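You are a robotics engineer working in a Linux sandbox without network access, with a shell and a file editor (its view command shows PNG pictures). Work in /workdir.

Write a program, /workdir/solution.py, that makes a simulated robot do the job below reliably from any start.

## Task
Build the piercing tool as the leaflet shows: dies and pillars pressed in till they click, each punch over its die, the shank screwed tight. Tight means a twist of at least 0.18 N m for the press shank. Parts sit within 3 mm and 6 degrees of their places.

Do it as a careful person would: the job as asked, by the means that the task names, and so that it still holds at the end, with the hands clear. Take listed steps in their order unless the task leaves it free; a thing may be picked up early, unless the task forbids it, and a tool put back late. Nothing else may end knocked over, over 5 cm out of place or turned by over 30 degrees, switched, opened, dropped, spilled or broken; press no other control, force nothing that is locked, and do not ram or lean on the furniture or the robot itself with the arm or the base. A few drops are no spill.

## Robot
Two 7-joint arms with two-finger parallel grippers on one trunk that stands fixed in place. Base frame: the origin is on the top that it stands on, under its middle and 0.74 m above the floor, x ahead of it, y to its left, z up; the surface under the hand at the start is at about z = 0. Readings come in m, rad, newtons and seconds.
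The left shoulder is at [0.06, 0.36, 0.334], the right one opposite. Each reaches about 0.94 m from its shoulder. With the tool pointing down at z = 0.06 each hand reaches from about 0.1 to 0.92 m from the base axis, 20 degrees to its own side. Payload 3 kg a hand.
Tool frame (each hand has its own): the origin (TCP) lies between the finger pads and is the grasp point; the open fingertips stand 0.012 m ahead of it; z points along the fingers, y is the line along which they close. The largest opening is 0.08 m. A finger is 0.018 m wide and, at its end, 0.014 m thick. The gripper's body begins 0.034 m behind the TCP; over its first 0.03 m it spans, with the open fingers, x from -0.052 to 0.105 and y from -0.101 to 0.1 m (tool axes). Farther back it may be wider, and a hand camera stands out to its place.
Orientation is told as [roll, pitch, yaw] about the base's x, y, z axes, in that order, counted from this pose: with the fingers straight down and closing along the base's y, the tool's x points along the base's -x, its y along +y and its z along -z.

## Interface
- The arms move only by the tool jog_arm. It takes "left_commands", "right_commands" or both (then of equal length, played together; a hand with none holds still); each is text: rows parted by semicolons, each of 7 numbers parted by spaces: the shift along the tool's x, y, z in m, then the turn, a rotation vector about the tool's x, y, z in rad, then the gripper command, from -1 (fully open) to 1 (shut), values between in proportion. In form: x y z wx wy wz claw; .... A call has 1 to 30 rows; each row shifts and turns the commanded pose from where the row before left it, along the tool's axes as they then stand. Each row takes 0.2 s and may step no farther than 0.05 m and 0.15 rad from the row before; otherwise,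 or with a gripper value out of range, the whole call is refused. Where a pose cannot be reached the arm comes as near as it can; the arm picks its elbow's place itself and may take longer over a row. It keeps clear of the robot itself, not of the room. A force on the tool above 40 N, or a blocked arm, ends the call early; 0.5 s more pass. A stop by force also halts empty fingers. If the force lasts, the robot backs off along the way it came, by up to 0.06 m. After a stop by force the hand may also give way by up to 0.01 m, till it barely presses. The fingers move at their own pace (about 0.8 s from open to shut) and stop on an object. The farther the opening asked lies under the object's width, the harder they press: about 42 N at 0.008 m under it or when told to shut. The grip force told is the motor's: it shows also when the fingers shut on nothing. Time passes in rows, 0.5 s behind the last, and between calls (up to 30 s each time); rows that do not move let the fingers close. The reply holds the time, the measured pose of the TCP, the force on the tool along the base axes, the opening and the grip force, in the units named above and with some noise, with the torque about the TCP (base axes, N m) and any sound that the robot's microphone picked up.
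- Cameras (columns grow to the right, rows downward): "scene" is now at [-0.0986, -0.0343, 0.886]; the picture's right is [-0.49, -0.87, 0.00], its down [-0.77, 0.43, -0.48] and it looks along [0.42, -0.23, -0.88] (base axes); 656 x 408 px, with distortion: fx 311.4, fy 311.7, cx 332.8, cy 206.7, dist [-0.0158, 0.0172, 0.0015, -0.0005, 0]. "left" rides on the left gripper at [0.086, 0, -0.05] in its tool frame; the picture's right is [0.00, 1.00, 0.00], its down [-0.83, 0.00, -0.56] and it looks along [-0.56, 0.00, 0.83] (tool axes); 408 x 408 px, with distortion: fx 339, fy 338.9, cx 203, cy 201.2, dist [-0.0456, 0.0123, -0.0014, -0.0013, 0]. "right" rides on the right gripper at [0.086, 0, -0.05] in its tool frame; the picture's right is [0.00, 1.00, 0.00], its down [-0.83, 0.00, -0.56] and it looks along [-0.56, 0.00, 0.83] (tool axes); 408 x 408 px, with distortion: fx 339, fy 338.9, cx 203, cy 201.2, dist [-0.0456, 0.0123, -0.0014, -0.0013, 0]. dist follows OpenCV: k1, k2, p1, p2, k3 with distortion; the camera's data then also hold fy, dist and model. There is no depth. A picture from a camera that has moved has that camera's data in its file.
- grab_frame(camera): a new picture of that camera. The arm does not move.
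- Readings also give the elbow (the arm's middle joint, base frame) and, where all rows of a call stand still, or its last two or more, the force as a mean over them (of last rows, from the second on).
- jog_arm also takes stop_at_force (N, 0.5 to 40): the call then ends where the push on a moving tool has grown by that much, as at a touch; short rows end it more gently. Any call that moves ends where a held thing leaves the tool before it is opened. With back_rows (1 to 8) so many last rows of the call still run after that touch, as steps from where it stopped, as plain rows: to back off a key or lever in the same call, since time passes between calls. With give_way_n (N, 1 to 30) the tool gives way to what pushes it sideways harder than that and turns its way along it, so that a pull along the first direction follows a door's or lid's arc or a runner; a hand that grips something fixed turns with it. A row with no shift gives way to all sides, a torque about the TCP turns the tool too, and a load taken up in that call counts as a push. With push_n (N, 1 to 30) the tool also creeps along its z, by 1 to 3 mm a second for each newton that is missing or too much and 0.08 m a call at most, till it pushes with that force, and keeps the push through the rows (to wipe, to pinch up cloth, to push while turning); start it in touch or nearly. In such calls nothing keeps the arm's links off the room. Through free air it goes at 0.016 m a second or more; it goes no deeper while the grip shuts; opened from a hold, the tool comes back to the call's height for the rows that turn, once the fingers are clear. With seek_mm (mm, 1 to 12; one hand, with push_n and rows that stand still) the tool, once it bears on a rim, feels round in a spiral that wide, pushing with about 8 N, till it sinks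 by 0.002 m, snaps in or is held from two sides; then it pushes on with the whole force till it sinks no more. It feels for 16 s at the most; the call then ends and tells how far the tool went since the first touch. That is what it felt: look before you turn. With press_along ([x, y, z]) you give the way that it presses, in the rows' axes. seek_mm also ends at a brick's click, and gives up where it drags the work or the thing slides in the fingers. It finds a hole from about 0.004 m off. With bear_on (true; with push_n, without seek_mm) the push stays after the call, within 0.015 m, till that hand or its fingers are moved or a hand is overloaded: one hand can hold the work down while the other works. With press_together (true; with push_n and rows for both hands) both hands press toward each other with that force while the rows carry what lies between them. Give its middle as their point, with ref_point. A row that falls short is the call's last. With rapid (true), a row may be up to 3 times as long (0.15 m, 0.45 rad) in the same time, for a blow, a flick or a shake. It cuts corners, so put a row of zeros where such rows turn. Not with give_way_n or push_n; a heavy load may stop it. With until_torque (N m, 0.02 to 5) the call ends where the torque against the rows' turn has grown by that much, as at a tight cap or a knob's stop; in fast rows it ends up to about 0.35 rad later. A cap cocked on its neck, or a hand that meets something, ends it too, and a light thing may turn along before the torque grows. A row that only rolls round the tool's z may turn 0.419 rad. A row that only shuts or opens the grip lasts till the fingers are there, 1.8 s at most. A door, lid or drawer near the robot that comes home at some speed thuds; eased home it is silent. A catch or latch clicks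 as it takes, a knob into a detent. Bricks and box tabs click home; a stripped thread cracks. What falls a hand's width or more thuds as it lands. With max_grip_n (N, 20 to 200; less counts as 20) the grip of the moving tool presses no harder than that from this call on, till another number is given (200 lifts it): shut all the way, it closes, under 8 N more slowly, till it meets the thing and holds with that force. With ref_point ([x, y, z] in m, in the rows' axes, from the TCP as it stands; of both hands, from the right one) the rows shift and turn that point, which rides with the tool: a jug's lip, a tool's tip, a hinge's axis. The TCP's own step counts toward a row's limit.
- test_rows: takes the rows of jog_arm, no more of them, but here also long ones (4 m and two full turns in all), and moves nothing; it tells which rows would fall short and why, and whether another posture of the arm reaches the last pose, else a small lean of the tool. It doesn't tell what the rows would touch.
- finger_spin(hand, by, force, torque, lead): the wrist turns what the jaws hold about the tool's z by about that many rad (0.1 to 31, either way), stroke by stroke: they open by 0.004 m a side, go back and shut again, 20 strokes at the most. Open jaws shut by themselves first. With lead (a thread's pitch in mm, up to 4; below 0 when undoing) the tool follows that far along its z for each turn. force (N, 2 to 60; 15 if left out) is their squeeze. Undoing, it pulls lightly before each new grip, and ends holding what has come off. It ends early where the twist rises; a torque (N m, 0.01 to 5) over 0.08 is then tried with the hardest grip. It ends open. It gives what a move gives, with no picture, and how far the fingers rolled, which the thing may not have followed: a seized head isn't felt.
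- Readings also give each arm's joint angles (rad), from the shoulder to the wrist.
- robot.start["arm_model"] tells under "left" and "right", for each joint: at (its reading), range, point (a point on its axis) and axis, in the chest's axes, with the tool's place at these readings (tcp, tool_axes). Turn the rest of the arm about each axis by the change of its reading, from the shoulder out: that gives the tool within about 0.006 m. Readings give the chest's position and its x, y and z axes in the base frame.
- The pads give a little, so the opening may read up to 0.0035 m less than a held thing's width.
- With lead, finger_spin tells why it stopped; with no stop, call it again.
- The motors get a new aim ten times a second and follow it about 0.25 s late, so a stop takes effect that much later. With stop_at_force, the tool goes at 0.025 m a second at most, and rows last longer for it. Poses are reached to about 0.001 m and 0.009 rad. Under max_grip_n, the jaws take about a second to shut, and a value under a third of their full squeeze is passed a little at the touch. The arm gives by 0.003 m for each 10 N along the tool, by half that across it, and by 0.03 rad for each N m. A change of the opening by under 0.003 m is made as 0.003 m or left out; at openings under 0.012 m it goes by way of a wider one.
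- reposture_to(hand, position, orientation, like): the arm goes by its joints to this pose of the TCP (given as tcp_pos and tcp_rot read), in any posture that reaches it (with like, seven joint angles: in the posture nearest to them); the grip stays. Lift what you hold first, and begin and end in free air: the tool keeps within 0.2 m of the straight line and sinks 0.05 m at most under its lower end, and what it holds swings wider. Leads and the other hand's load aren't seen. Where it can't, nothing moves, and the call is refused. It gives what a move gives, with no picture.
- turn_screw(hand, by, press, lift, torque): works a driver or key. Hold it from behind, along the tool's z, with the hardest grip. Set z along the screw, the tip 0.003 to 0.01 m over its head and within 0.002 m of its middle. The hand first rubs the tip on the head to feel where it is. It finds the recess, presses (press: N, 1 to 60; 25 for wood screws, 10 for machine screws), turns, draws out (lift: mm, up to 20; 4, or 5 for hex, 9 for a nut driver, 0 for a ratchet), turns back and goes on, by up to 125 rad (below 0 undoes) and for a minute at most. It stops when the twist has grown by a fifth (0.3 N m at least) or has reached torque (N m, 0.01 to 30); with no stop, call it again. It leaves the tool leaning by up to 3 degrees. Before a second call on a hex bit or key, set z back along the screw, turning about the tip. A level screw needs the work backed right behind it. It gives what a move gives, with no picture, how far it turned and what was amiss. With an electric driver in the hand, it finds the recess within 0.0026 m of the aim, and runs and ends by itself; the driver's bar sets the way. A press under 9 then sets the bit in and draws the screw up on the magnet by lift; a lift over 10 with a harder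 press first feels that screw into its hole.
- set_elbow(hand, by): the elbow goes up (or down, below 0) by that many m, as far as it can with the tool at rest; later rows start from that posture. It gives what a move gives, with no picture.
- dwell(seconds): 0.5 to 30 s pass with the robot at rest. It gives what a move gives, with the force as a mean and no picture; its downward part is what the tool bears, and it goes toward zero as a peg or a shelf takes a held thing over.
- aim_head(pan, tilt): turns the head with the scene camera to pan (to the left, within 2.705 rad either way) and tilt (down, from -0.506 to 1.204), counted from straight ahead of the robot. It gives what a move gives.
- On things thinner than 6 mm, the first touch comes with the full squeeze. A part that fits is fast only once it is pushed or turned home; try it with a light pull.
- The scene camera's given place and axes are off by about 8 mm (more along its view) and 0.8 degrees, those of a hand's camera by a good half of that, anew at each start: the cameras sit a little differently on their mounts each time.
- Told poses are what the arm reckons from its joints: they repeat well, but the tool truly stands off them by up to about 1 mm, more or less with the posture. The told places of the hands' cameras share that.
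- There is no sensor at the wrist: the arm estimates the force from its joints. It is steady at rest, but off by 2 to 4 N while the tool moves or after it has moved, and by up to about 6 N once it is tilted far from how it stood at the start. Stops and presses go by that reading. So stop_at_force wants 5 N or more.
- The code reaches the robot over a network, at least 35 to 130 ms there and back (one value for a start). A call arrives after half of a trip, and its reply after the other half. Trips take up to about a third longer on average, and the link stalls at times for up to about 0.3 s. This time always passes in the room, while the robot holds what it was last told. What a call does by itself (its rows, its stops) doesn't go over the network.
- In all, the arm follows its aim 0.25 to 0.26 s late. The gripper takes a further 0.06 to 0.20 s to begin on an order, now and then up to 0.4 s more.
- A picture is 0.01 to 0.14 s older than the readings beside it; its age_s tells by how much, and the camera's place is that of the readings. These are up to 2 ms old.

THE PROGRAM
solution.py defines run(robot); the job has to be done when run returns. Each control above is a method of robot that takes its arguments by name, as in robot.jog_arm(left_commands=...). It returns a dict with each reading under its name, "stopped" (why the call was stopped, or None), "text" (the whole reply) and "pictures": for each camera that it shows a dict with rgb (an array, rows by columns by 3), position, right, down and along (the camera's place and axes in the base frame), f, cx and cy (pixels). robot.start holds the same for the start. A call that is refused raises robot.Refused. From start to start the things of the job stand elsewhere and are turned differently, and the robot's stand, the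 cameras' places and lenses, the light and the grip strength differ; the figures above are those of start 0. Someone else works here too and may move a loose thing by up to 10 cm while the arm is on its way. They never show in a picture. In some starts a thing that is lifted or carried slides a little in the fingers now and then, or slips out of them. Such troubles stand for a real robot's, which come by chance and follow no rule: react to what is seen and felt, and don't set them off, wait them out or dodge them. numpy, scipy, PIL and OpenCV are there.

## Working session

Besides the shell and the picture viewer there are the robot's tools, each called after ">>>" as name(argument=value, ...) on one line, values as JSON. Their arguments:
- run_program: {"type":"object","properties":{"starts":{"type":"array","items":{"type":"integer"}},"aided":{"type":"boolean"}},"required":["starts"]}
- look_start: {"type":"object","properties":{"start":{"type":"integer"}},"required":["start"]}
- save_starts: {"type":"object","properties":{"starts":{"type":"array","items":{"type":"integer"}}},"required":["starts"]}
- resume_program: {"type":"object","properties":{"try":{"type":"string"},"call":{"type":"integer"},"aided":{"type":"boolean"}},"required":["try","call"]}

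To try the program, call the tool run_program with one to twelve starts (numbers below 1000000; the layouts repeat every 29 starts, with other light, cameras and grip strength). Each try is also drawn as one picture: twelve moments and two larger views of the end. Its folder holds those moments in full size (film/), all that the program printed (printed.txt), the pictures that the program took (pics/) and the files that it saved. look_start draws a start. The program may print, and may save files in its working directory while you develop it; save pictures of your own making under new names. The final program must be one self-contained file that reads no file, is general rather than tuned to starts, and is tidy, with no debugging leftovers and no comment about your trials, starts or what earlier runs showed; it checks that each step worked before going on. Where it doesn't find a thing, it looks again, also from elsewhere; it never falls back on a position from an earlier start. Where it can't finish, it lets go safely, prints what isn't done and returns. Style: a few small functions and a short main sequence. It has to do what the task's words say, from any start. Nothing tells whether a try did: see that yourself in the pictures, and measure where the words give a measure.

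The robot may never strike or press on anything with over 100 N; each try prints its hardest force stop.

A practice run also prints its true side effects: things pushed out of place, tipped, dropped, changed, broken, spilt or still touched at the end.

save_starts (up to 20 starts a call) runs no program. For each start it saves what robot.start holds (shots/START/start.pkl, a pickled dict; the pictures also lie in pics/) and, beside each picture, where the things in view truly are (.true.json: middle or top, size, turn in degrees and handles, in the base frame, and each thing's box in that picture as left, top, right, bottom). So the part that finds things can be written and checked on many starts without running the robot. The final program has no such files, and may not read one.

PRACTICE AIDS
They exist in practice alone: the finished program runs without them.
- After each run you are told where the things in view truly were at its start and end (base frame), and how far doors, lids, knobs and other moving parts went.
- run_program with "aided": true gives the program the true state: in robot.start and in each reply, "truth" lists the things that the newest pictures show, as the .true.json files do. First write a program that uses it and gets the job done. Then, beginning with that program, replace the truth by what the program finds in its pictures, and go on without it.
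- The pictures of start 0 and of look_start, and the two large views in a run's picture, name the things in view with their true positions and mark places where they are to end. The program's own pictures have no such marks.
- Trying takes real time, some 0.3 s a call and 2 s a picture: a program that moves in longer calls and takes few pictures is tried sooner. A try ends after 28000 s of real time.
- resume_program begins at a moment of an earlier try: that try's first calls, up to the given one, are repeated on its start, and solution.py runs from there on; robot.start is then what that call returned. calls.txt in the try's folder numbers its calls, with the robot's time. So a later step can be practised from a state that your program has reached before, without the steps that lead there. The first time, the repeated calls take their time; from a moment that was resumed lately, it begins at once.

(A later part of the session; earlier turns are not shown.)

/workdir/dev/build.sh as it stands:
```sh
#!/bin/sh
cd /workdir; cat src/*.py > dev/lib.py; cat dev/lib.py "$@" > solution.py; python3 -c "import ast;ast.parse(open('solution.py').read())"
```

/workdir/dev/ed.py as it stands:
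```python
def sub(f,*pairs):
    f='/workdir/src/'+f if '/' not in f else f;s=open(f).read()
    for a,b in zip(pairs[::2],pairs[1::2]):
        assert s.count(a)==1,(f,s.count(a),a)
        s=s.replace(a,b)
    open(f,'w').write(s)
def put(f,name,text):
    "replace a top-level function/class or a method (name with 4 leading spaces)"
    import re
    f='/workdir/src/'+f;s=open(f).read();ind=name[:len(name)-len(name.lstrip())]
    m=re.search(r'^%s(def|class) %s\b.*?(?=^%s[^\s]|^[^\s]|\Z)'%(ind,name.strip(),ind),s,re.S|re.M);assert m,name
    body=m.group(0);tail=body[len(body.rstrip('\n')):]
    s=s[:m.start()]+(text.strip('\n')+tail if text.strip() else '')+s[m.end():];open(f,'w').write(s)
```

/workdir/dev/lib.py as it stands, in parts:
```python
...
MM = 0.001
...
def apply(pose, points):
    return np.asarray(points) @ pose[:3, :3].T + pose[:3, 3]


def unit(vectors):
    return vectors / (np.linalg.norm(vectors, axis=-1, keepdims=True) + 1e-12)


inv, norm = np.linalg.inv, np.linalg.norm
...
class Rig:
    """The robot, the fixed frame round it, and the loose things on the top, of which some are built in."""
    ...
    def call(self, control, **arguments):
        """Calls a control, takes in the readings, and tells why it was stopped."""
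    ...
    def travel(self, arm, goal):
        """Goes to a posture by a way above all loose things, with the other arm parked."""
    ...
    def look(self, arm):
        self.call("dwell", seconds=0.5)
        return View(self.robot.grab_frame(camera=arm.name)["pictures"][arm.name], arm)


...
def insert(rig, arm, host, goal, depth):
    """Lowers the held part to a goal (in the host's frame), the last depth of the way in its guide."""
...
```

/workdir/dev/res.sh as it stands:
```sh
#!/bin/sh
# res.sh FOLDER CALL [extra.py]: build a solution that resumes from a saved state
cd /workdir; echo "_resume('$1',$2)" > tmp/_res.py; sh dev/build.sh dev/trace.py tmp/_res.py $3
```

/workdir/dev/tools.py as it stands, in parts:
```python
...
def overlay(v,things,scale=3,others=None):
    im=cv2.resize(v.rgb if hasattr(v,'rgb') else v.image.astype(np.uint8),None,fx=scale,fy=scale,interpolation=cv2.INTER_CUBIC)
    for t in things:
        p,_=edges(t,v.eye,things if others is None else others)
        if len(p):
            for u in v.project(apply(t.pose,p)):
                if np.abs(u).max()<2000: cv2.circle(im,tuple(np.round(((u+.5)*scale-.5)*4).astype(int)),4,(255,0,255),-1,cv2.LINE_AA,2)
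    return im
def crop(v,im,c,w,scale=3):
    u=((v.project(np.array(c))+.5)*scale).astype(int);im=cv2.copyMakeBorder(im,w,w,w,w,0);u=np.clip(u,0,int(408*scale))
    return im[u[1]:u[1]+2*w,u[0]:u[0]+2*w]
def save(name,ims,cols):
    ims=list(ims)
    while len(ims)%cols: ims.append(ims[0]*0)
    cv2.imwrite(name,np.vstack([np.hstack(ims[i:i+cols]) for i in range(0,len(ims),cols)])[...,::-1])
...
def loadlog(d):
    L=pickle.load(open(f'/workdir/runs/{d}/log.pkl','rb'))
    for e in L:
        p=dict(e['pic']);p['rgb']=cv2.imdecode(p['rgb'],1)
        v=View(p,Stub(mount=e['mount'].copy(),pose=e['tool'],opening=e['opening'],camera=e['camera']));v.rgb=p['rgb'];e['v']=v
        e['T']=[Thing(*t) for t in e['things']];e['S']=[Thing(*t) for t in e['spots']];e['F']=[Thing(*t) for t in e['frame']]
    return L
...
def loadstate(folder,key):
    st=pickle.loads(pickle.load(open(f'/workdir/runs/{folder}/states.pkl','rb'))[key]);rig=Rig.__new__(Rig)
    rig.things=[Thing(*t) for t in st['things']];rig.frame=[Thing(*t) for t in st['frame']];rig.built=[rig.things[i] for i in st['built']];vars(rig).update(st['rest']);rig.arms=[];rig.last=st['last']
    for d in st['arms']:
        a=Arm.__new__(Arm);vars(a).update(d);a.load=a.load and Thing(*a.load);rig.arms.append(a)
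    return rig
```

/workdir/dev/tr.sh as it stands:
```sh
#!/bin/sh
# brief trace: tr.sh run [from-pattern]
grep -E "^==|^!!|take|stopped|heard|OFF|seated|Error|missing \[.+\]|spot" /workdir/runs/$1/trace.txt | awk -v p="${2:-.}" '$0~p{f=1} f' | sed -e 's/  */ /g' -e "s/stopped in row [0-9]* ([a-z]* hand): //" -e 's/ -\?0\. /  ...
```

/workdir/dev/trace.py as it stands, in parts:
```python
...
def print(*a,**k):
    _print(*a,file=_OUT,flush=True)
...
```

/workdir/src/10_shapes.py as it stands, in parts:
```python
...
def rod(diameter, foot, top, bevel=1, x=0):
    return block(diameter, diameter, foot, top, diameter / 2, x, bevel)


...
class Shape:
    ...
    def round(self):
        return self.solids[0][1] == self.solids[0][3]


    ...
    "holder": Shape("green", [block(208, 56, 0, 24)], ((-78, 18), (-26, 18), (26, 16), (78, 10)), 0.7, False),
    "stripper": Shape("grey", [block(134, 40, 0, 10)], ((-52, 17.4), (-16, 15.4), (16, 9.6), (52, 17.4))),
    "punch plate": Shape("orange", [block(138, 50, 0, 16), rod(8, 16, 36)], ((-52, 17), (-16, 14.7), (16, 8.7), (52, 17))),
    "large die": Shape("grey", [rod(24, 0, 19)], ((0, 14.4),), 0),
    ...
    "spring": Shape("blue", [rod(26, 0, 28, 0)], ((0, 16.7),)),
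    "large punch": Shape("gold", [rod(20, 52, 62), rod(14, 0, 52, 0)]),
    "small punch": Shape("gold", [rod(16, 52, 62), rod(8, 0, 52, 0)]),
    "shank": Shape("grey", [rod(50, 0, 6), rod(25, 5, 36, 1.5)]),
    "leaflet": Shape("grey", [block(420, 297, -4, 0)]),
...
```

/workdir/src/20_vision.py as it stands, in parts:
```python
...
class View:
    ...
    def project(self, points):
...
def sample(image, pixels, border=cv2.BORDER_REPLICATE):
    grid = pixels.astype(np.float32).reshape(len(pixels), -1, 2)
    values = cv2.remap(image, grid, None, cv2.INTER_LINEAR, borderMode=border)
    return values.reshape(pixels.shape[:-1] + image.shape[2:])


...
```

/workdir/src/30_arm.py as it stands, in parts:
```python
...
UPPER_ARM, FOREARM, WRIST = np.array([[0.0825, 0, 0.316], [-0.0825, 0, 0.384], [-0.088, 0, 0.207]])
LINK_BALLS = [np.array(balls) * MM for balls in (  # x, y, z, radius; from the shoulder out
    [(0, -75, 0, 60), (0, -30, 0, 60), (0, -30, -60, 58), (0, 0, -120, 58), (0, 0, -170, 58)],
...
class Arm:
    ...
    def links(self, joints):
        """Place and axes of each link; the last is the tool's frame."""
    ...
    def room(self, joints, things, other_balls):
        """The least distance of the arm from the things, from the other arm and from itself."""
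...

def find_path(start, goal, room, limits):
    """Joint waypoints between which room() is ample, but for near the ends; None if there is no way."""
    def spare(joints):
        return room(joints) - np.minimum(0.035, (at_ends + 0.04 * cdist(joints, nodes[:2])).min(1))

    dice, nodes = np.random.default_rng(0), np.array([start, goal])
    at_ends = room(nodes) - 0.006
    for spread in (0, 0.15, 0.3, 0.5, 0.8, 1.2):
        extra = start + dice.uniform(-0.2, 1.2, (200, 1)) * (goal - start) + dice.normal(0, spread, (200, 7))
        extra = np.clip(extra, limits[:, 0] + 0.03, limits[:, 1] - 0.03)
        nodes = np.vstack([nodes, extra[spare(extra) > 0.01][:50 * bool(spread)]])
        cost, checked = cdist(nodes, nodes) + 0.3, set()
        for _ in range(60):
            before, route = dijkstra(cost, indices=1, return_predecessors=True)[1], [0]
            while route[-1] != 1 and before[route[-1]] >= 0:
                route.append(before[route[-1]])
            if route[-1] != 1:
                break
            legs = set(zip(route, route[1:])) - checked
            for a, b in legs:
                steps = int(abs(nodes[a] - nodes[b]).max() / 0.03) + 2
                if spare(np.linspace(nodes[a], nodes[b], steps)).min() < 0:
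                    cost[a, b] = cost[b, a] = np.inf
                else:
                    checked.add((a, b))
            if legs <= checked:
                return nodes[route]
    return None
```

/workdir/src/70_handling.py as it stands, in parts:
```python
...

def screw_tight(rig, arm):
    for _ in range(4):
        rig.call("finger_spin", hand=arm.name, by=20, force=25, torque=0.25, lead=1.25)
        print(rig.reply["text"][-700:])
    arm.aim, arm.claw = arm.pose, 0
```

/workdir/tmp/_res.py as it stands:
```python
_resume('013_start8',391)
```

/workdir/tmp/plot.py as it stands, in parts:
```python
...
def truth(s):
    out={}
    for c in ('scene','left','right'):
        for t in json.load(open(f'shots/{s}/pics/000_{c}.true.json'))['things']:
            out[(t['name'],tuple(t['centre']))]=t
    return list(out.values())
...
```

```bash
cd /workdir && sh dev/tr.sh 017_start8 | head -60; sed -n '/== collar 52/,/== spring -52/p' runs/013_start8/trace.txt | grep -v OFF | cut -c1-150 | head -70
```

```text
== punch plate 0 call 391 cpu1
 take left punch plate [ 512.3 -276.7 0 ] slant 0.00 cost 0.1
 spot v0 punch plate 0.65 [-0.7 0.3 0 0 0 6.2]
 spot v1 punch plate 0.67 [-0. 0.1 0 0 0 -0.6]
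 spot v2 punch plate 0.59 [ 0.4 0 0.2 0.1 -1.9 -1.1]
 spot v2 punch plate 0.59 [ 0.4 0 0.2 0.3 -4. -0.7]
 spot v2 punch plate 0.59 [ 0.4 0 0.2 0.2 -4.1 -0.7]
 spot v2 shoe 0.33 [ 0.2 0.1 -0.3 0 0 7.9]
 spot v3 punch plate 0.40 [ 0.7 -0.2 -12.1 0 0 0 ]
seated 0.39948425440528307 [ 0.00065362 -0.00017388 -0.01208621 0 0 0 ]
== large punch -16 call 414 cpu6
 take left large punch [ 171.2 -188.2 0 ] slant 0.00 cost 0.4
 spot v4 large punch 0.42 [ 0 0.1 0 0 0 0 ]
 spot v5 large punch 0.48 [0.1 0.1 0 0 0 0 ]
 spot v6 large punch 0.70 [ 0 0 -0.2 4.3 -10.5 0 ]
 spot v6 large punch 0.76 [ 1.8 0.1 -1.3 4.2 -29.9 0 ]
 spot v6 large punch 0.76 [ 2. 0.1 -1.5 4.2 -32.4 0 ]
 spot v6 punch plate 0.34 [-4. -2.4 -1.3 0 0 20.5]
 spot v7 large punch 0.69 [ 0 0 -0.1 4.3 -8.2 0 ]
 spot v7 large punch 0.73 [ 1.3 0 -0.9 4.6 -23.6 0 ]
 spot v7 large punch 0.73 [ 1.5 0 -1. 4.4 -27.1 0 ]
 spot v7 punch plate 0.30 [-2.9 -1. -1.1 0 0 -3.3]
 spot v8 large punch 0.70 [-0. 0 -0.1 4. -9. 0 ]
 spot v8 large punch 0.74 [ 1. 0 -0.7 4.3 -22.9 0 ]
 spot v8 large punch 0.74 [ 1. 0 -0.7 4.4 -22.5 0 ]
 spot v8 punch plate 0.28 [ 1.6 0.4 -0.4 0 0 12.4]
 #438 jog l t796 [ 420.6 -155.5 138.2] F [ 0.1 -0.9 1.3] w19.0 foot [ 421.1 -154.3 74.8] sl1.13 {'stopped': 'force'}
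 #443 jog l t802 [ 420.3 -154.6 138.1] F [ 1. -1. 0.9] w19.0 foot [ 421. -153.8 74.7] sl1.12 {'stopped': 'force'}
 spot v9 large punch 0.21 [ 0.6 -1.1 2.1 0 0 0 ]
seated 0.2101793227674525 [ 0.00055225 -0.00105306 0.00207134 0 0 0 ]
== small punch 16 call 452 cpu9
 take left small punch [349.7 -95.5 0 ] slant 0.00 cost 0.1
 spot v10 small punch 0.82 [ 0.2 0.2 0 0 0 0 ]
 spot v11 small punch 0.64 [0.3 0.1 0 0 0 0 ]
 spot v12 small punch 0.62 [ 0 0 -0.2 3.6 -10.4 0 ]
 spot v12 small punch 0.68 [ 2.2 0.1 -1.6 4.4 -32.2 0 ]
 spot v12 small punch 0.68 [ 2.5 0.1 -1.8 4.4 -34.7 0 ]
 spot v12 punch plate 0.37 [ 11.8 -0.1 -1.6 0 0 -21.2]
 spot v13 small punch 0.62 [ 0.1 0 -0.2 0.6 -9.8 0 ]
 spot v13 small punch 0.69 [ 2.4 0.1 -1.8 0.4 -32.2 0 ]
 spot v13 small punch 0.69 [ 2.7 0.1 -1.9 0.2 -34.6 0 ]
 spot v13 punch plate 0.33 [ 1.9 -0.7 -1.1 0 0 -20.9]
 spot v14 small punch 0.60 [ 0.1 0 -0.3 1.8 -9.4 0 ]
 spot v14 small punch 0.68 [ 2.6 0.1 -1.9 1.7 -33.4 0 ]
 spot v14 small punch 0.68 [ 2.7 0.1 -2. 1.6 -34.6 0 ]
 spot v14 punch plate 0.31 [-0.4 -0.3 -1.2 0 0 -6.2]
 #475 jog l t846 [ 384.6 -181.8 134.8] F [ 0.6 -1.6 0.5] w14.5 foot [ 383.6 -181.8 71.4] sl0.95 {'stopped': 'force'}
 #480 jog l t852 [ 384.6 -182.5 134.7] F [ 0.5 -0.8 0.9] w14.5 foot [ 383.5 -182.4 71.3] sl0.96 {'stopped': 'force'}
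 spot v15 small punch 0.22 [-0.2 -0.2 6.2 0 0 0 ]
seated 0.22258678805214274 [-0.00020924 -0.0001621 0.00619153 0 0 0 ]
== shank 0 call 489 cpu14
 take left shank [320.5 -45.5 0 ] slant 0.00 cost 0.3
 spot v16 shank 0.50 [0.7 0.4 0 0 0 0 ]
 spot v17 shank 0.37 [0.3 0.2 0 0 0 0 ]
 spot v18 shank 0.59 [-0.6 0 0.6 -0.5 -3.8 0 ]
 spot v18 shank 0.59 [-1. 0 0.8 0 12.4 0 ]
 spot v18 shank 0.60 [-1.1 0 0.8 -0.3 23.7 0 ]
 spot v18 punch plate 0.31 [ -5.7 -4.2 -1.7 0 0 -22.1]
 spot v19 shank 0.61 [-0.6 0 0.6 -0.3 -4. 0 ]
 spot v19 shank 0.61 [-0.9 0 0.8 -0.4 7.7 0 ]
== collar 52 call 266 cpu73
  take left collar [ 281.3 -469.4    0. ] slant 0.50 cost 3.0
    #267 jog l t496 [-225.7  800.5  520.9] F [ 0.6 -2.   0.5] w40.0 sl0.78 
    #269 rep r t503 [  26.6 -900.8  383. ] F [1.7 0.9 1.1] w34.4 sl1.04 
    #270 rep r t506 [-414.3 -584.2  520.5] F [ 0.4  0.8 -0.8] w34.4 sl0.26 
    #271 rep l t509 [349.4 952.1 488. ] F [ 0.8 -0.8  0.2] w40.0 sl0.96 
    #272 rep l t512 [829.8 442.2 443.1] F [ 0.2 -0.6  0.8] w40.0 sl0.75 
    #273 rep l t515 [ 612.8 -302.2  388. ] F [ 0.  -1.6  0. ] w40.0 sl0.54 
    #274 rep l t517 [ 281.4 -468.4  138.1] F [ 0.9 -2.7  0. ] w40.0 sl0.53 
   spot v44 collar 0.55 [ 0.5 -0.6  0.   0.   0.   0. ]
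    #277 jog l t522 [ 282.8 -469.7   39.5] F [ 2.5 -2.3 -0.4] w40.0 sl0.34 
   spot v45 collar 0.62 [0.6 0.9 0.  0.  0.  0. ]
    #280 jog l t526 [ 283.  -469.1   17.3] F [-0.1 -1.7  0.8] w40.0 sl0.18 
    #281 jog l t527 [ 282.8 -469.2   17.4] F [ 0.2 -1.5  1.2] w25.0 sl0.18 
    #282 jog l t528 [ 282.8 -468.9   41.5] F [ 1.4 -1.3  0.1] w25.0 foot [ 282.8 -468.7   24.1] sl0.25 
    #283 jog l t531 [ 282.9 -468.5  140.4] F [ 1.2 -1.8 -0.9] w25.0 foot [ 282.9 -468.3  123. ] sl0.45 
    #284 rep l t532 [ 356.7 -436.9  373. ] F [ 0.7 -1.7  0.3] w25.0 foot [ 362.5 -441.6  357.3] sl0.81 
    #285 rep l t535 [ 363.2 -200.3  140. ] F [ 0.4 -1.5  0.7] w25.0 foot [ 363.1 -200.1  122.6] sl0.56 
   spot v46 collar 0.64 [ 0.2 -0.  -0.3  1.5 -1.3  0. ]
   spot v46 collar 0.66 [ 1.  -0.1 -0.9  1.8  3.2  0. ]
   spot v46 collar 0.66 [ 1.5 -0.1 -1.4  1.8 12.1  0. ]
   spot v46 shoe 0.78 [-0.2  0.3 -0.2  0.   0.  14.3]
    #288 jog l t538 [ 363.7 -201.3  133.4] F [ 0.5 -2.5  0.7] w25.0 foot [ 363.6 -201.1  116. ] sl0.55 
   spot v47 collar 0.63 [ 0.2 -0.  -0.2  1.  -0.7  0. ]
   spot v47 collar 0.65 [ 1.4 -0.1 -1.3  1.9 12.6  0. ]
   spot v47 collar 0.64 [ 1.7 -0.1 -1.5  2.2 14.5  0. ]
   spot v47 shoe 0.77 [-0.2 -0.  -0.1  0.   0.   2.6]
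    #291 jog l t542 [ 363.7 -201.3  118. ] F [ 1.2 -2.   1.7] w24.8 foot [ 363.6 -201.1  100.6] sl0.52 
    #292 jog l t548 [ 364.  -200.8   87.7] F [ 0.1 -1.6  0.4] w24.8 foot [ 363.9 -200.6   70.3] sl0.47 
    #293 jog l t552 [ 364.2 -200.7   73.3] F [ 1.1 -1.8  1.3] w24.8 foot [ 364.1 -200.5   55.9] sl0.44 
    #294 jog l t553 [ 364.2 -200.7   73.1] F [ 1.4 -1.6  1.7] w33.8 foot [ 364.1 -200.5   55.7] sl0.44 
    #295 jog l t554 [ 364.1 -200.7   92.9] F [ 0.9 -1.6 -0.4] w33.8 sl0.47 
    #296 jog l t556 [ 363.8 -200.7  142.7] F [ 0.4 -2.1  0. ] w33.8 sl0.57 
   spot v48 collar 0.67 [ 0.2 -0.1  0.6  0.   0.   0. ]
seated 0.6703467984554233 [ 0.00018397 -0.00005876  0.00064179  0.          0.          0.        ]
== stripper 0 call 298 cpu81
  take right stripper [ 386.5 -416.9    0. ] slant 0.25 cost 1.9
    #299 jog r t559 [-413.4 -584.7  520.3] F [ 1.6  1.9 -0.1] w54.4 sl0.26 
    #300 rep l t561 [ 519.6 -122.9  333.6] F [ 0.7 -2.3  0.4] w33.8 sl0.93 
    #304 rep r t573 [ 277.8 -753.8  442.1] F [ 1.5 -0.1  0.8] w54.4 sl0.82 
    #305 rep r t575 [ 386.9 -417.4  139.2] F [0.8 1.2 1.3] w54.4 sl0.31 
   spot v49 stripper 0.54 [ 0.1 -0.4  0.   0.   0.  -4.4]
    #308 jog r t579 [ 387.8 -417.7   35.9] F [-0.4  0.7  0.4] w54.4 sl0.37 
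   spot v50 stripper 0.02 [ -0.7   2.6   0.    0.    0.  -10.2]
    #311 jog r t584 [ 387.4 -417.7  160.4] F [-0.3  0.4  0.6] w54.4 sl0.31 
    #312 rep r t587 [ 406.1 -378.5  309.2] F [ 0.1  0.4 -1.7] w54.4 sl0.51 
  find [('stripper', 0.62, [377.0, -362.0, 0.0], 0)]
  missing []
!! #314 the stripper is not where it was
the stripper is not where it was
== stripper 0 call 314 cpu83
  take left stripper [ 376.7 -362.2    0. ] slant 0.00 cost 0.6
    #315 jog l t590 [-143.   843.4  520.4] F [ 1.3 -1.7  0.6] w53.8 sl1.10 
    #316 rep r t593 [ 325.7 -679.4  385.5] F [ 0.5  1.6 -0.7] w54.4 sl0.79 
    #317 rep r t595 [ -37.6 -824.4  457.8] F [ 1.8  1.2 -0.2] w54.4 sl0.95 
    #318 rep r t597 [-414.6 -582.9  520.7] F [ 0.8  2.  -0.3] w54.4 sl0.27 
    #319 rep l t600 [385.3 900.  493.2] F [ 1.3 -1.5  0.2] w53.8 sl0.90 
    #320 rep l t602 [781.2 434.5 441.9] F [ 0.7 -0.8  0.1] w53.8 sl0.66 
    #321 rep l t605 [ 620.  -215.3  375.5] F [ 0.  -2.4  0.2] w53.8 sl0.41 
    #322 rep l t606 [ 375.9 -361.7  139.7] F [ 1.7 -1.7  0.3] w53.8 sl0.38 
   spot v52 stripper 0.48 [0.5 0.8 0.  0.  0.  4.9]
    #325 jog l t612 [ 376.7 -360.7   34.2] F [ 0.3 -1.2  0.7] w53.8 sl0.32 
   spot v53 stripper 0.37 [-0.3  0.2  0.   0.   0.   1.6]
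    #328 jog l t615 [ 376.5 -361.5   14. ] F [ 0.2 -1.9  0.8] w53.8 sl0.26 
    #329 jog l t616 [ 376.4 -361.4   13.9] F [ 0.3 -1.3  1. ] w39.8 sl0.26 
    #330 jog l t618 [ 376.7 -361.3   37.8] F [-0.6 -0.8 -3.2] w39.8 foot [ 376.7 -361.3   23.9] sl0.31 
    #331 jog l t620 [ 377.1 -360.9  137.8] F [-0.1 -0.6 -3.7] w39.8 foot [ 377.1 -360.9  123.9] sl0.39 
    #332 rep l t624 [ 378.6 -306.4  246.4] F [ 0.8 -1.6 -3.7] w39.8 foot [ 378.7 -307.9  232.6] sl0.87 
    #333 rep l t626 [ 406.  -169.9  139.3] F [ 0.1 -1.1 -2.2] w39.8 foot [ 406.  -169.9  125.4] sl0.46 
   spot v54 stripper 0.38 [-0.2  0.   0.2  0.  -4.9 -2.7]
```

View /workdir/runs/017_start8/film.png

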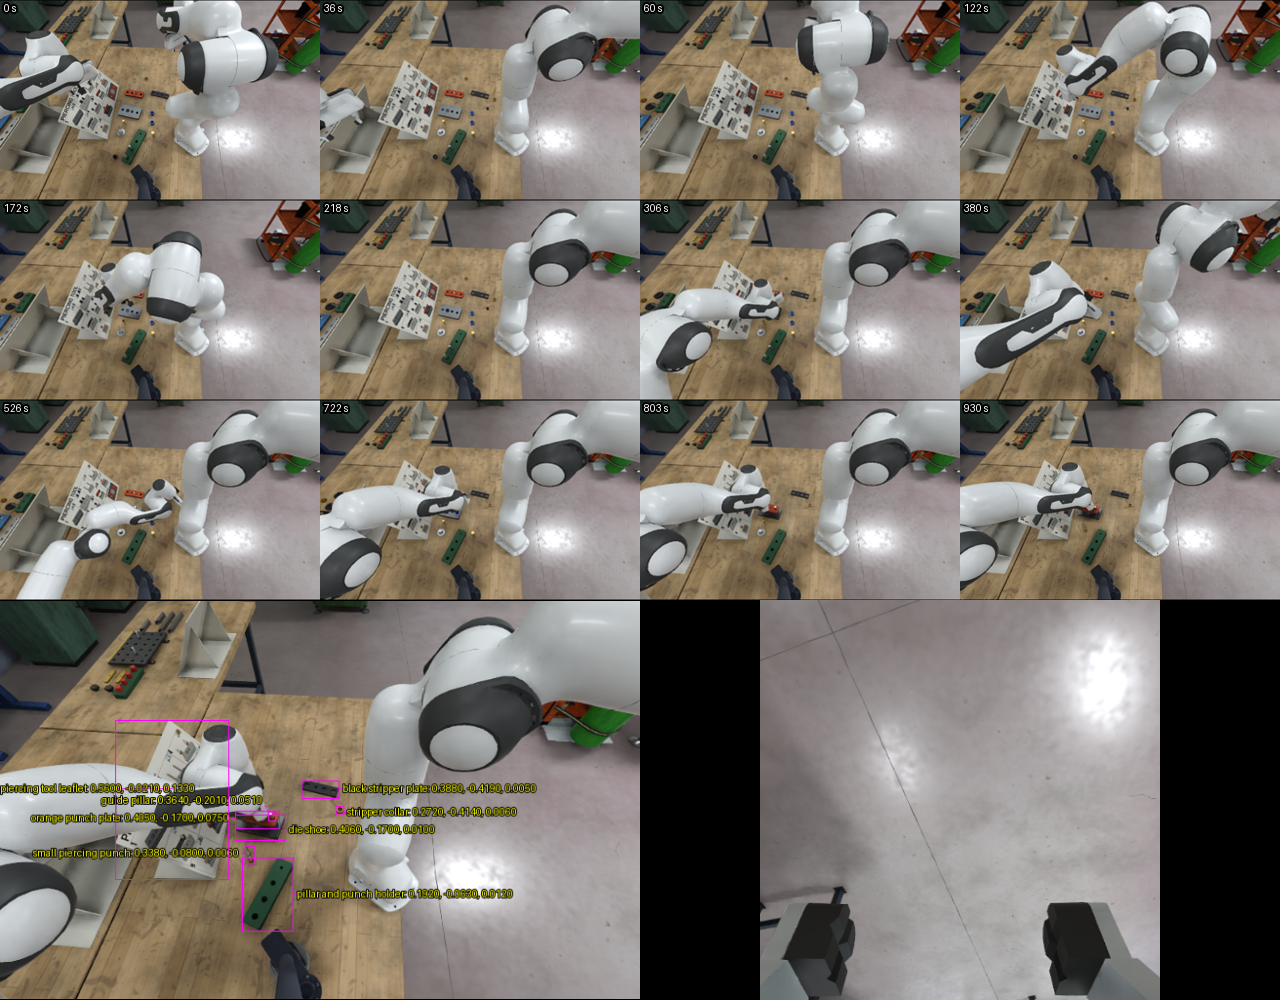

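```bash
cd /workdir
sed -n '/== shank/,$p' runs/017_start8/trace.txt | grep -v -E "spot|jog" | cut -c1-260 | tail -32; cat > tmp/p8.py <<'E'
import sys;sys.path.insert(0,'/workdir/dev')
from tools import *
L=loadlog('017_start8');ims=[]
for i in (1,2,5,6,11,17):
    e=L[i];v=e['v'];im=overlay(v,e['S'][-1:] if i!=6 else e['S'][:1],3)
    ims.append(crop(v,im,apply(e['tool'],[0,0,.03]),230,3))
save('/workdir/tmp/o.png',ims,3)
E
python3 tmp/p8.py
```

```text
right_gripper_width: 0.0544
right_grasp_force: 0.0
right_joint angles: [-2.545, -0.099, -0.08, 1.7, -0.01, 1.543, 0.01]
right_elbow: [0.0149, -0.3832, 0.657]
chest position: [-0.0002, -0.0002, 0.3339]
chest axes: [[1.0, 0.0, 0.0], [0.0, 1.0, 0.0], [0.0, 0.0, 1.0]]
head pan, tilt: [-0.688, 1.009]
fingers rolled: 0.0
strokes: 0
stopped: the jaws are shut, and hold nothing
    #518 fin l t925 [ 401.1 -164.4  117. ] F [ 1.3 -0.6  0.6] w0.0 foot [ 400.9 -164.4   89.3] sl1.12 {'stopped': 'the jaws are shut, and hold nothing', 'fingers rolled': 0.0, 'strokes': 0}
ipper_width: 0.0
left_grasp_force: 27.3
left_joint angles: [0.757, 0.539, 0.246, 1.92, -0.187, 0.71, -0.525]
left_elbow: [0.214, 0.1871, 0.5641]
right_tcp_pos: [-0.398, -0.6165, 0.5207]
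right_tcp_rot: [-0.002, 0.002, -2.636]
right_force: [1.2, 0.9, 0.6]
right_mean force: [1.11, 0.98, 0.5]
right_ft_torque: [-0.09, 0.07, -0.01]
right_gripper_width: 0.0544
right_grasp_force: 0.0
right_joint angles: [-2.545, -0.099, -0.08, 1.7, -0.01, 1.543, 0.01]
right_elbow: [0.0149, -0.3832, 0.657]
chest position: [-0.0002, -0.0002, 0.3339]
chest axes: [[1.0, 0.0, 0.0], [0.0, 1.0, 0.0], [0.0, 0.0, 1.0]]
head pan, tilt: [-0.688, 1.009]
fingers rolled: 0.0
strokes: 0
stopped: the jaws are shut, and hold nothing
seated 0.19393932899316166 [ 0.00015474 -0.00045227 -0.01419154  0.          0.          0.        ]
end cpu18
```

View /workdir/tmp/o.png

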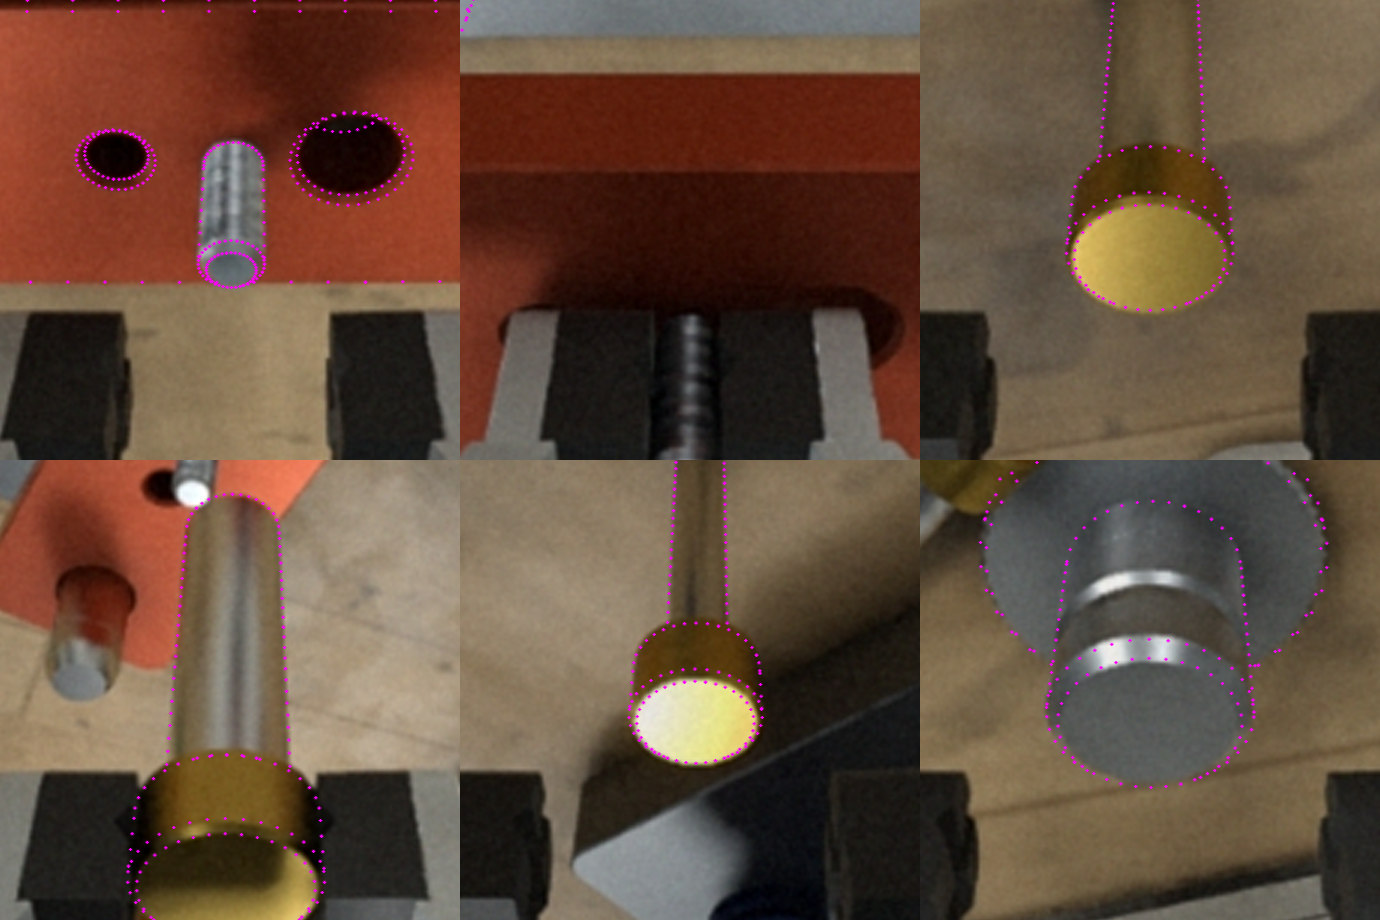

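```bash
cd /workdir && cat > tmp/p9.py <<'E'
import sys;sys.path.insert(0,'/workdir/dev')
from tools import *
def rect(v,pose,z,x0,x1,y0,y1,s=10):
    X,Y=np.meshgrid(np.arange(x0,x1,1/s),np.arange(y1,y0,-1/s));P=np.stack([X,Y,X*0+z],-1)*MM
    im=cv2.remap(v.rgb,v.project(apply(pose,P)).astype(np.float32),None,cv2.INTER_CUBIC);im=(255*(im/255.)**.6).astype(np.uint8)
    for x in range(x0,x1):
        cv2.line(im,((x-x0)*s,int(y1*s)-(8 if x%5==0 else 3)),((x-x0)*s,int(y1*s)+(8 if x%5==0 else 3)),(0,255,255),1)
    return im
L=loadlog('017_start8');M=loadlog('013_start8')
ims=[rect(L[1]['v'],L[1]['S'][-1].pose,16,-65,65,-12,12),rect(L[0]['v'],L[0]['S'][-1].pose,16,-65,65,-12,12),rect(M[53]['v'],M[53]['S'][-1].pose,10,-65,65,-12,12),rect(M[52]['v'],M[52]['S'][-1].pose,10,-65,65,-12,12)]
save('/workdir/tmp/o.png',ims,1)
E
python3 tmp/p9.py; python3 - <<'E'
import sys;sys.path[:0]=['/workdir/tmp']
from plot import truth
for t in truth(0): print(t['name'],{k:v for k,v in t.items() if k not in('name','box','centre','yaw')})
E
```

```text
die shoe {'size': [0.15, 0.084, 0.02], 'tilt': 0, 'foot_top_z': [0.0, 0.02]}
stripper collar {'size': [0.026, 0.026, 0.012], 'tilt': 0, 'foot_top_z': [0.0, 0.012]}
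blue die spring {'size': [0.026, 0.026, 0.028], 'tilt': 0, 'foot_top_z': [0.0, 0.028]}
stripper collar {'size': [0.026, 0.026, 0.012], 'tilt': 0, 'foot_top_z': [0.0, 0.012]}
blue die spring {'size': [0.026, 0.026, 0.028], 'tilt': 0, 'foot_top_z': [0.0, 0.028]}
large piercing punch {'size': [0.02, 0.02, 0.062], 'tilt': 0, 'foot_top_z': [0.0, 0.062]}
small piercing punch {'size': [0.016, 0.016, 0.062], 'tilt': 0, 'foot_top_z': [0.0, 0.062]}
black stripper plate {'size': [0.134, 0.04, 0.01], 'tilt': 0, 'foot_top_z': [0.0, 0.01]}
orange punch plate {'size': [0.138, 0.05, 0.036], 'tilt': 0, 'foot_top_z': [0.0, 0.036]}
guide pillar {'size': [0.016, 0.016, 0.094], 'tilt': 0, 'foot_top_z': [0.005, 0.099]}
guide pillar {'size': [0.016, 0.016, 0.094], 'tilt': 0, 'foot_top_z': [0.005, 0.099]}
large die button {'size': [0.024, 0.024, 0.019], 'tilt': 0, 'foot_top_z': [0.0, 0.019]}
small die button {'size': [0.018, 0.018, 0.019], 'tilt': 0, 'foot_top_z': [0.0, 0.019]}
press shank {'size': [0.05, 0.05, 0.036], 'tilt': 0, 'foot_top_z': [0.0, 0.036]}
piercing tool leaflet {'size': [0.42, 0.193, 0.265], 'tilt': 0, 'foot_top_z': [0.0, 0.265]}
reducer leaflet {'size': [0.42, 0.193, 0.265], 'tilt': 0, 'foot_top_z': [0.0, 0.265]}
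```

View /workdir/tmp/o.png

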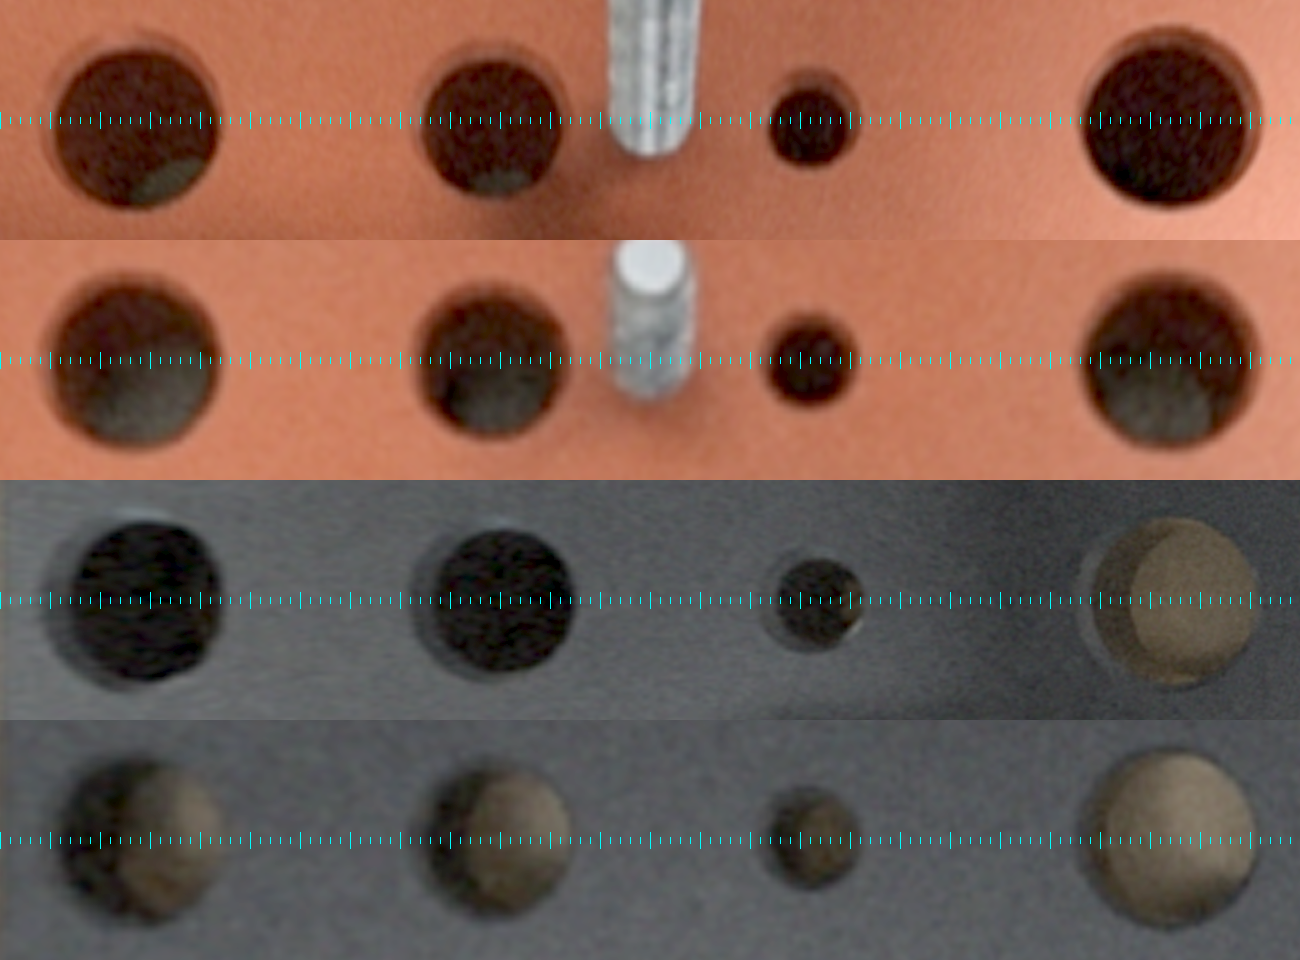

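```bash
cd /workdir && cat > tmp/p10.py <<'E'
import sys;sys.path.insert(0,'/workdir/dev')
from tools import *
def scan(v,t,rs,zs,half):
    e=apply(inv(t.pose),v.eye);a=np.arctan2(e[1],e[0])+np.linspace(-half,half,60)
    im=cv2.GaussianBlur(v.rgb.astype(np.float32),(0,0),.4);out=np.zeros((len(zs),len(rs)))
    for i,z in enumerate(zs):
        for j,r in enumerate(rs):
            P=lambda a:v.project(apply(t.pose,np.c_[r*np.cos(a),r*np.sin(a),a*0+z]*MM))
            p=P(a);n=unit(P(a+.01)-p)[:,::-1]*[1,-1]
            out[i,j]=np.sqrt(norm(sample(im,p+.6*n)-sample(im,p-.6*n),axis=-1)).mean()
    return out
L=loadlog('017_start8');ims=[]
for i,R,Z in ((5,12,(44,66)),(11,12,(44,66)),(17,15,(2,40)),(16,27,(-2,10))):
    e=L[i];t=e['S'][-1];o=scan(e['v'],t,np.arange(R-8,R,.1),np.arange(Z[1],Z[0],-.1),1.35)
    im=cv2.applyColorMap((255*o/o.max()).astype(np.uint8),cv2.COLORMAP_INFERNO)[...,::-1];im=cv2.resize(im,None,fx=3,fy=2,interpolation=cv2.INTER_CUBIC);im=cv2.copyMakeBorder(im,0,780-len(im),0,30,0)
    for z in range(Z[0],Z[1],2): cv2.putText(im,'-%d'%z,(238,int((Z[1]-z)*20)+4),0,.4,(0,255,255))
    for r in range(R-8,R): cv2.putText(im,'|%d'%r,((r-R+8)*30-2,int((Z[1]-Z[0])*20)+12),0,.4,(0,255,255))
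    ims.append(im)
save('/workdir/tmp/o.png',ims,4)
E
python3 tmp/p10.py
```

```text
(no output)
```

View /workdir/tmp/o.png

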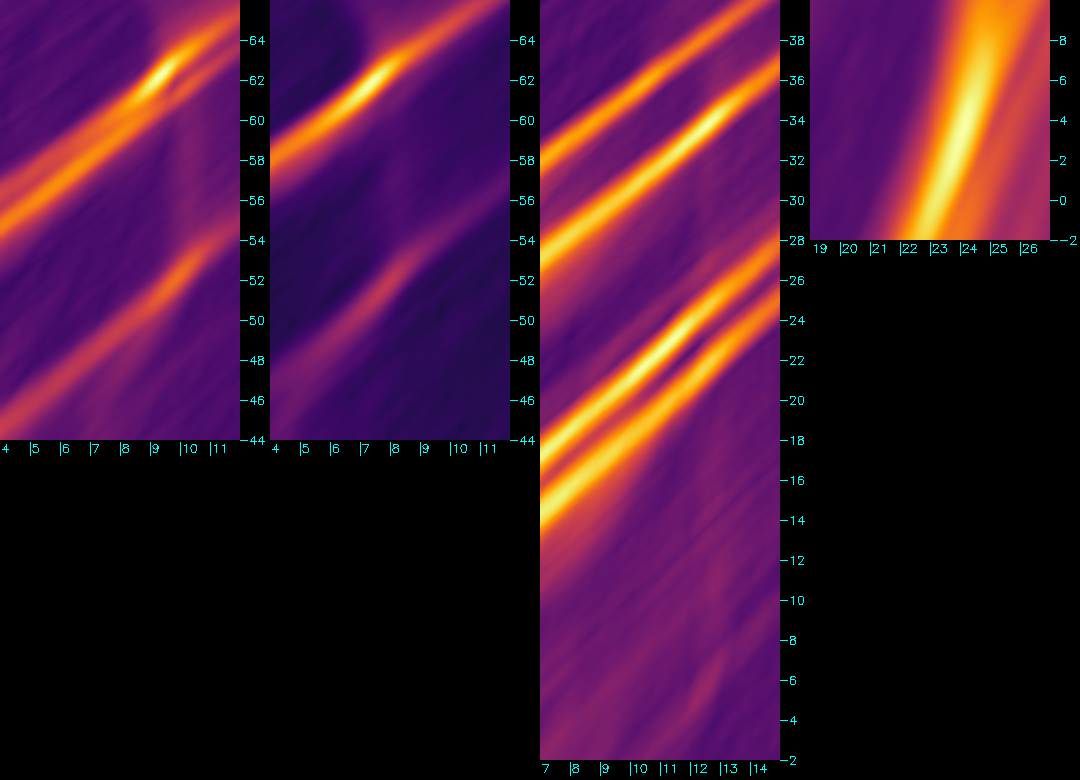

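```bash
cd /workdir/dev && python3 - <<'E'
from ed import *
sub('10_shapes.py','((-52, 17.4), (-16, 15.4), (16, 9.6), (52, 17.4))','((-52, 16.6), (-16, 14.6), (16, 8.6), (52, 16.6))',
'''rod(8, 16, 36)], ((-52, 17), (-16, 14.7), (16, 8.7), (52, 17))),''','''rod(8, 15, 36)],
                         ((-52, 16.4), (-16, 14.2), (16, 8.2), (52, 16.4))),''',
'rod(20, 52, 62)','rod(20, 52, 62, 0.6)','rod(16, 52, 62)','rod(16, 52, 62, 0.6)',
'[rod(50, 0, 6), rod(25, 5, 36, 1.5)]','[rod(50, 0, 6, 0.6), rod(25, 5, 23), rod(25, 25, 36, 2)]')
put('30_arm.py','find_path','''
def find_path(start, goal, room, limits):
    """Joint waypoints between which room() is ample, but for near the ends; None if there is no way."""
    def spare(joints):
        return room(joints) - np.minimum(0.035, (at_ends + 0.04 * cdist(joints, nodes[:2])).min(1))

    dice, nodes, blocked, checked = np.random.default_rng(0), np.array([start, goal]), [], set()
    at_ends = room(nodes) - 0.006
    for spread in (0, 0.15, 0.3, 0.3, 0.5, 0.5, 0.8, 0.8, 1.2):
        extra = start + dice.uniform(-0.2, 1.2, (200, 1)).clip(0, 1) * (goal - start)
        extra[:, 1:6] += dice.uniform(0, min(2 * spread, 1), (200, 1)) * (TUCKED - extra[:, 1:6])
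        extra = np.clip(extra + dice.normal(0, spread, (200, 7)), limits[:, 0] + 0.03, limits[:, 1] - 0.03)
        nodes = np.vstack([nodes, extra[spare(extra) > 0.01][:40 * bool(spread)]])
        cost = cdist(nodes, nodes) ** 1.3 + 0.5
        for _ in range(80):
            for a, b in blocked:
                cost[a, b] = cost[b, a] = np.inf
            before, route = dijkstra(cost, indices=1, return_predecessors=True)[1], [0]
            while route[-1] != 1 and before[route[-1]] >= 0:
                route.append(before[route[-1]])
            if route[-1] != 1:
                break
            legs = set(zip(route, route[1:])) - checked
            for a, b in legs:
                steps = int(abs(nodes[a] - nodes[b]).max() / 0.03) + 2
                if spare(np.linspace(nodes[a], nodes[b], steps)).min() < 0:
                    blocked.append((a, b))
                else:
                    checked.add((a, b))
            if legs <= checked:
                return nodes[route]
    return None
''')
sub('30_arm.py','LINK_BALLS = [','TUCKED = np.array([-0.5, 0, 2.2, 0, 1.3])  # joints 2 to 6 with the hand drawn in and up\nLINK_BALLS = [')
E
cd .. && sh dev/build.sh && cat > tmp/p1.py <<'E'
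import sys;sys.path.insert(0,'/workdir/dev')
from tools import *
rig=loadstate('013_start1','T371');name,goal=rig.dbg_goal;arm=rig.arms[name=='right']
print(arm.signs,arm.limits.T)
Rig.swing=lambda s,a,j:print(j.round(2),(a.links(j)[-1][0]*1e3).round())
t=time.time();rig.travel(arm,goal);print(time.time()-t)
E
python3 tmp/p1.py
```

```text
[1. 1. 1. 1. 1. 1. 1.] [[-2.8623 -1.7279 -2.8623  0.1047 -2.8623 -0.576  -3.6477]
 [ 2.8623  1.7279  2.8623  3.0369  2.8623  3.1241  2.0769]]
[-1.3  -0.06  0.48  1.75  0.05  1.27 -0.26] [ 464. -777.  503.]
[-0.7  -0.03  1.01  1.8   0.1   0.99 -0.53] [ 653. -153.  490.]
[-0.29  0.24  1.38  2.6  -0.47  0.54 -1.55] [232.  38. 140.]
1.5986273288726807
```

```bash
cd /workdir/dev && python3 - <<'E'
from ed import *
put('70_handling.py','screw_tight','''
def screw_tight(rig, arm):
    for by, torque in ((12, 0.07), (25, 0.07), (25, 0.07), (25, 0.24), (6, 0.24)):
        rig.call("finger_spin", hand=arm.name, by=by, force=20, torque=torque, lead=1.25)
        print(rig.reply["left_ft_torque"], rig.reply["right_ft_torque"])
        rig.look(arm)
    arm.aim, arm.claw = arm.pose, 0
''')
E
cd .. && sh dev/build.sh dev/trace.py
```

```text
(no output)
```

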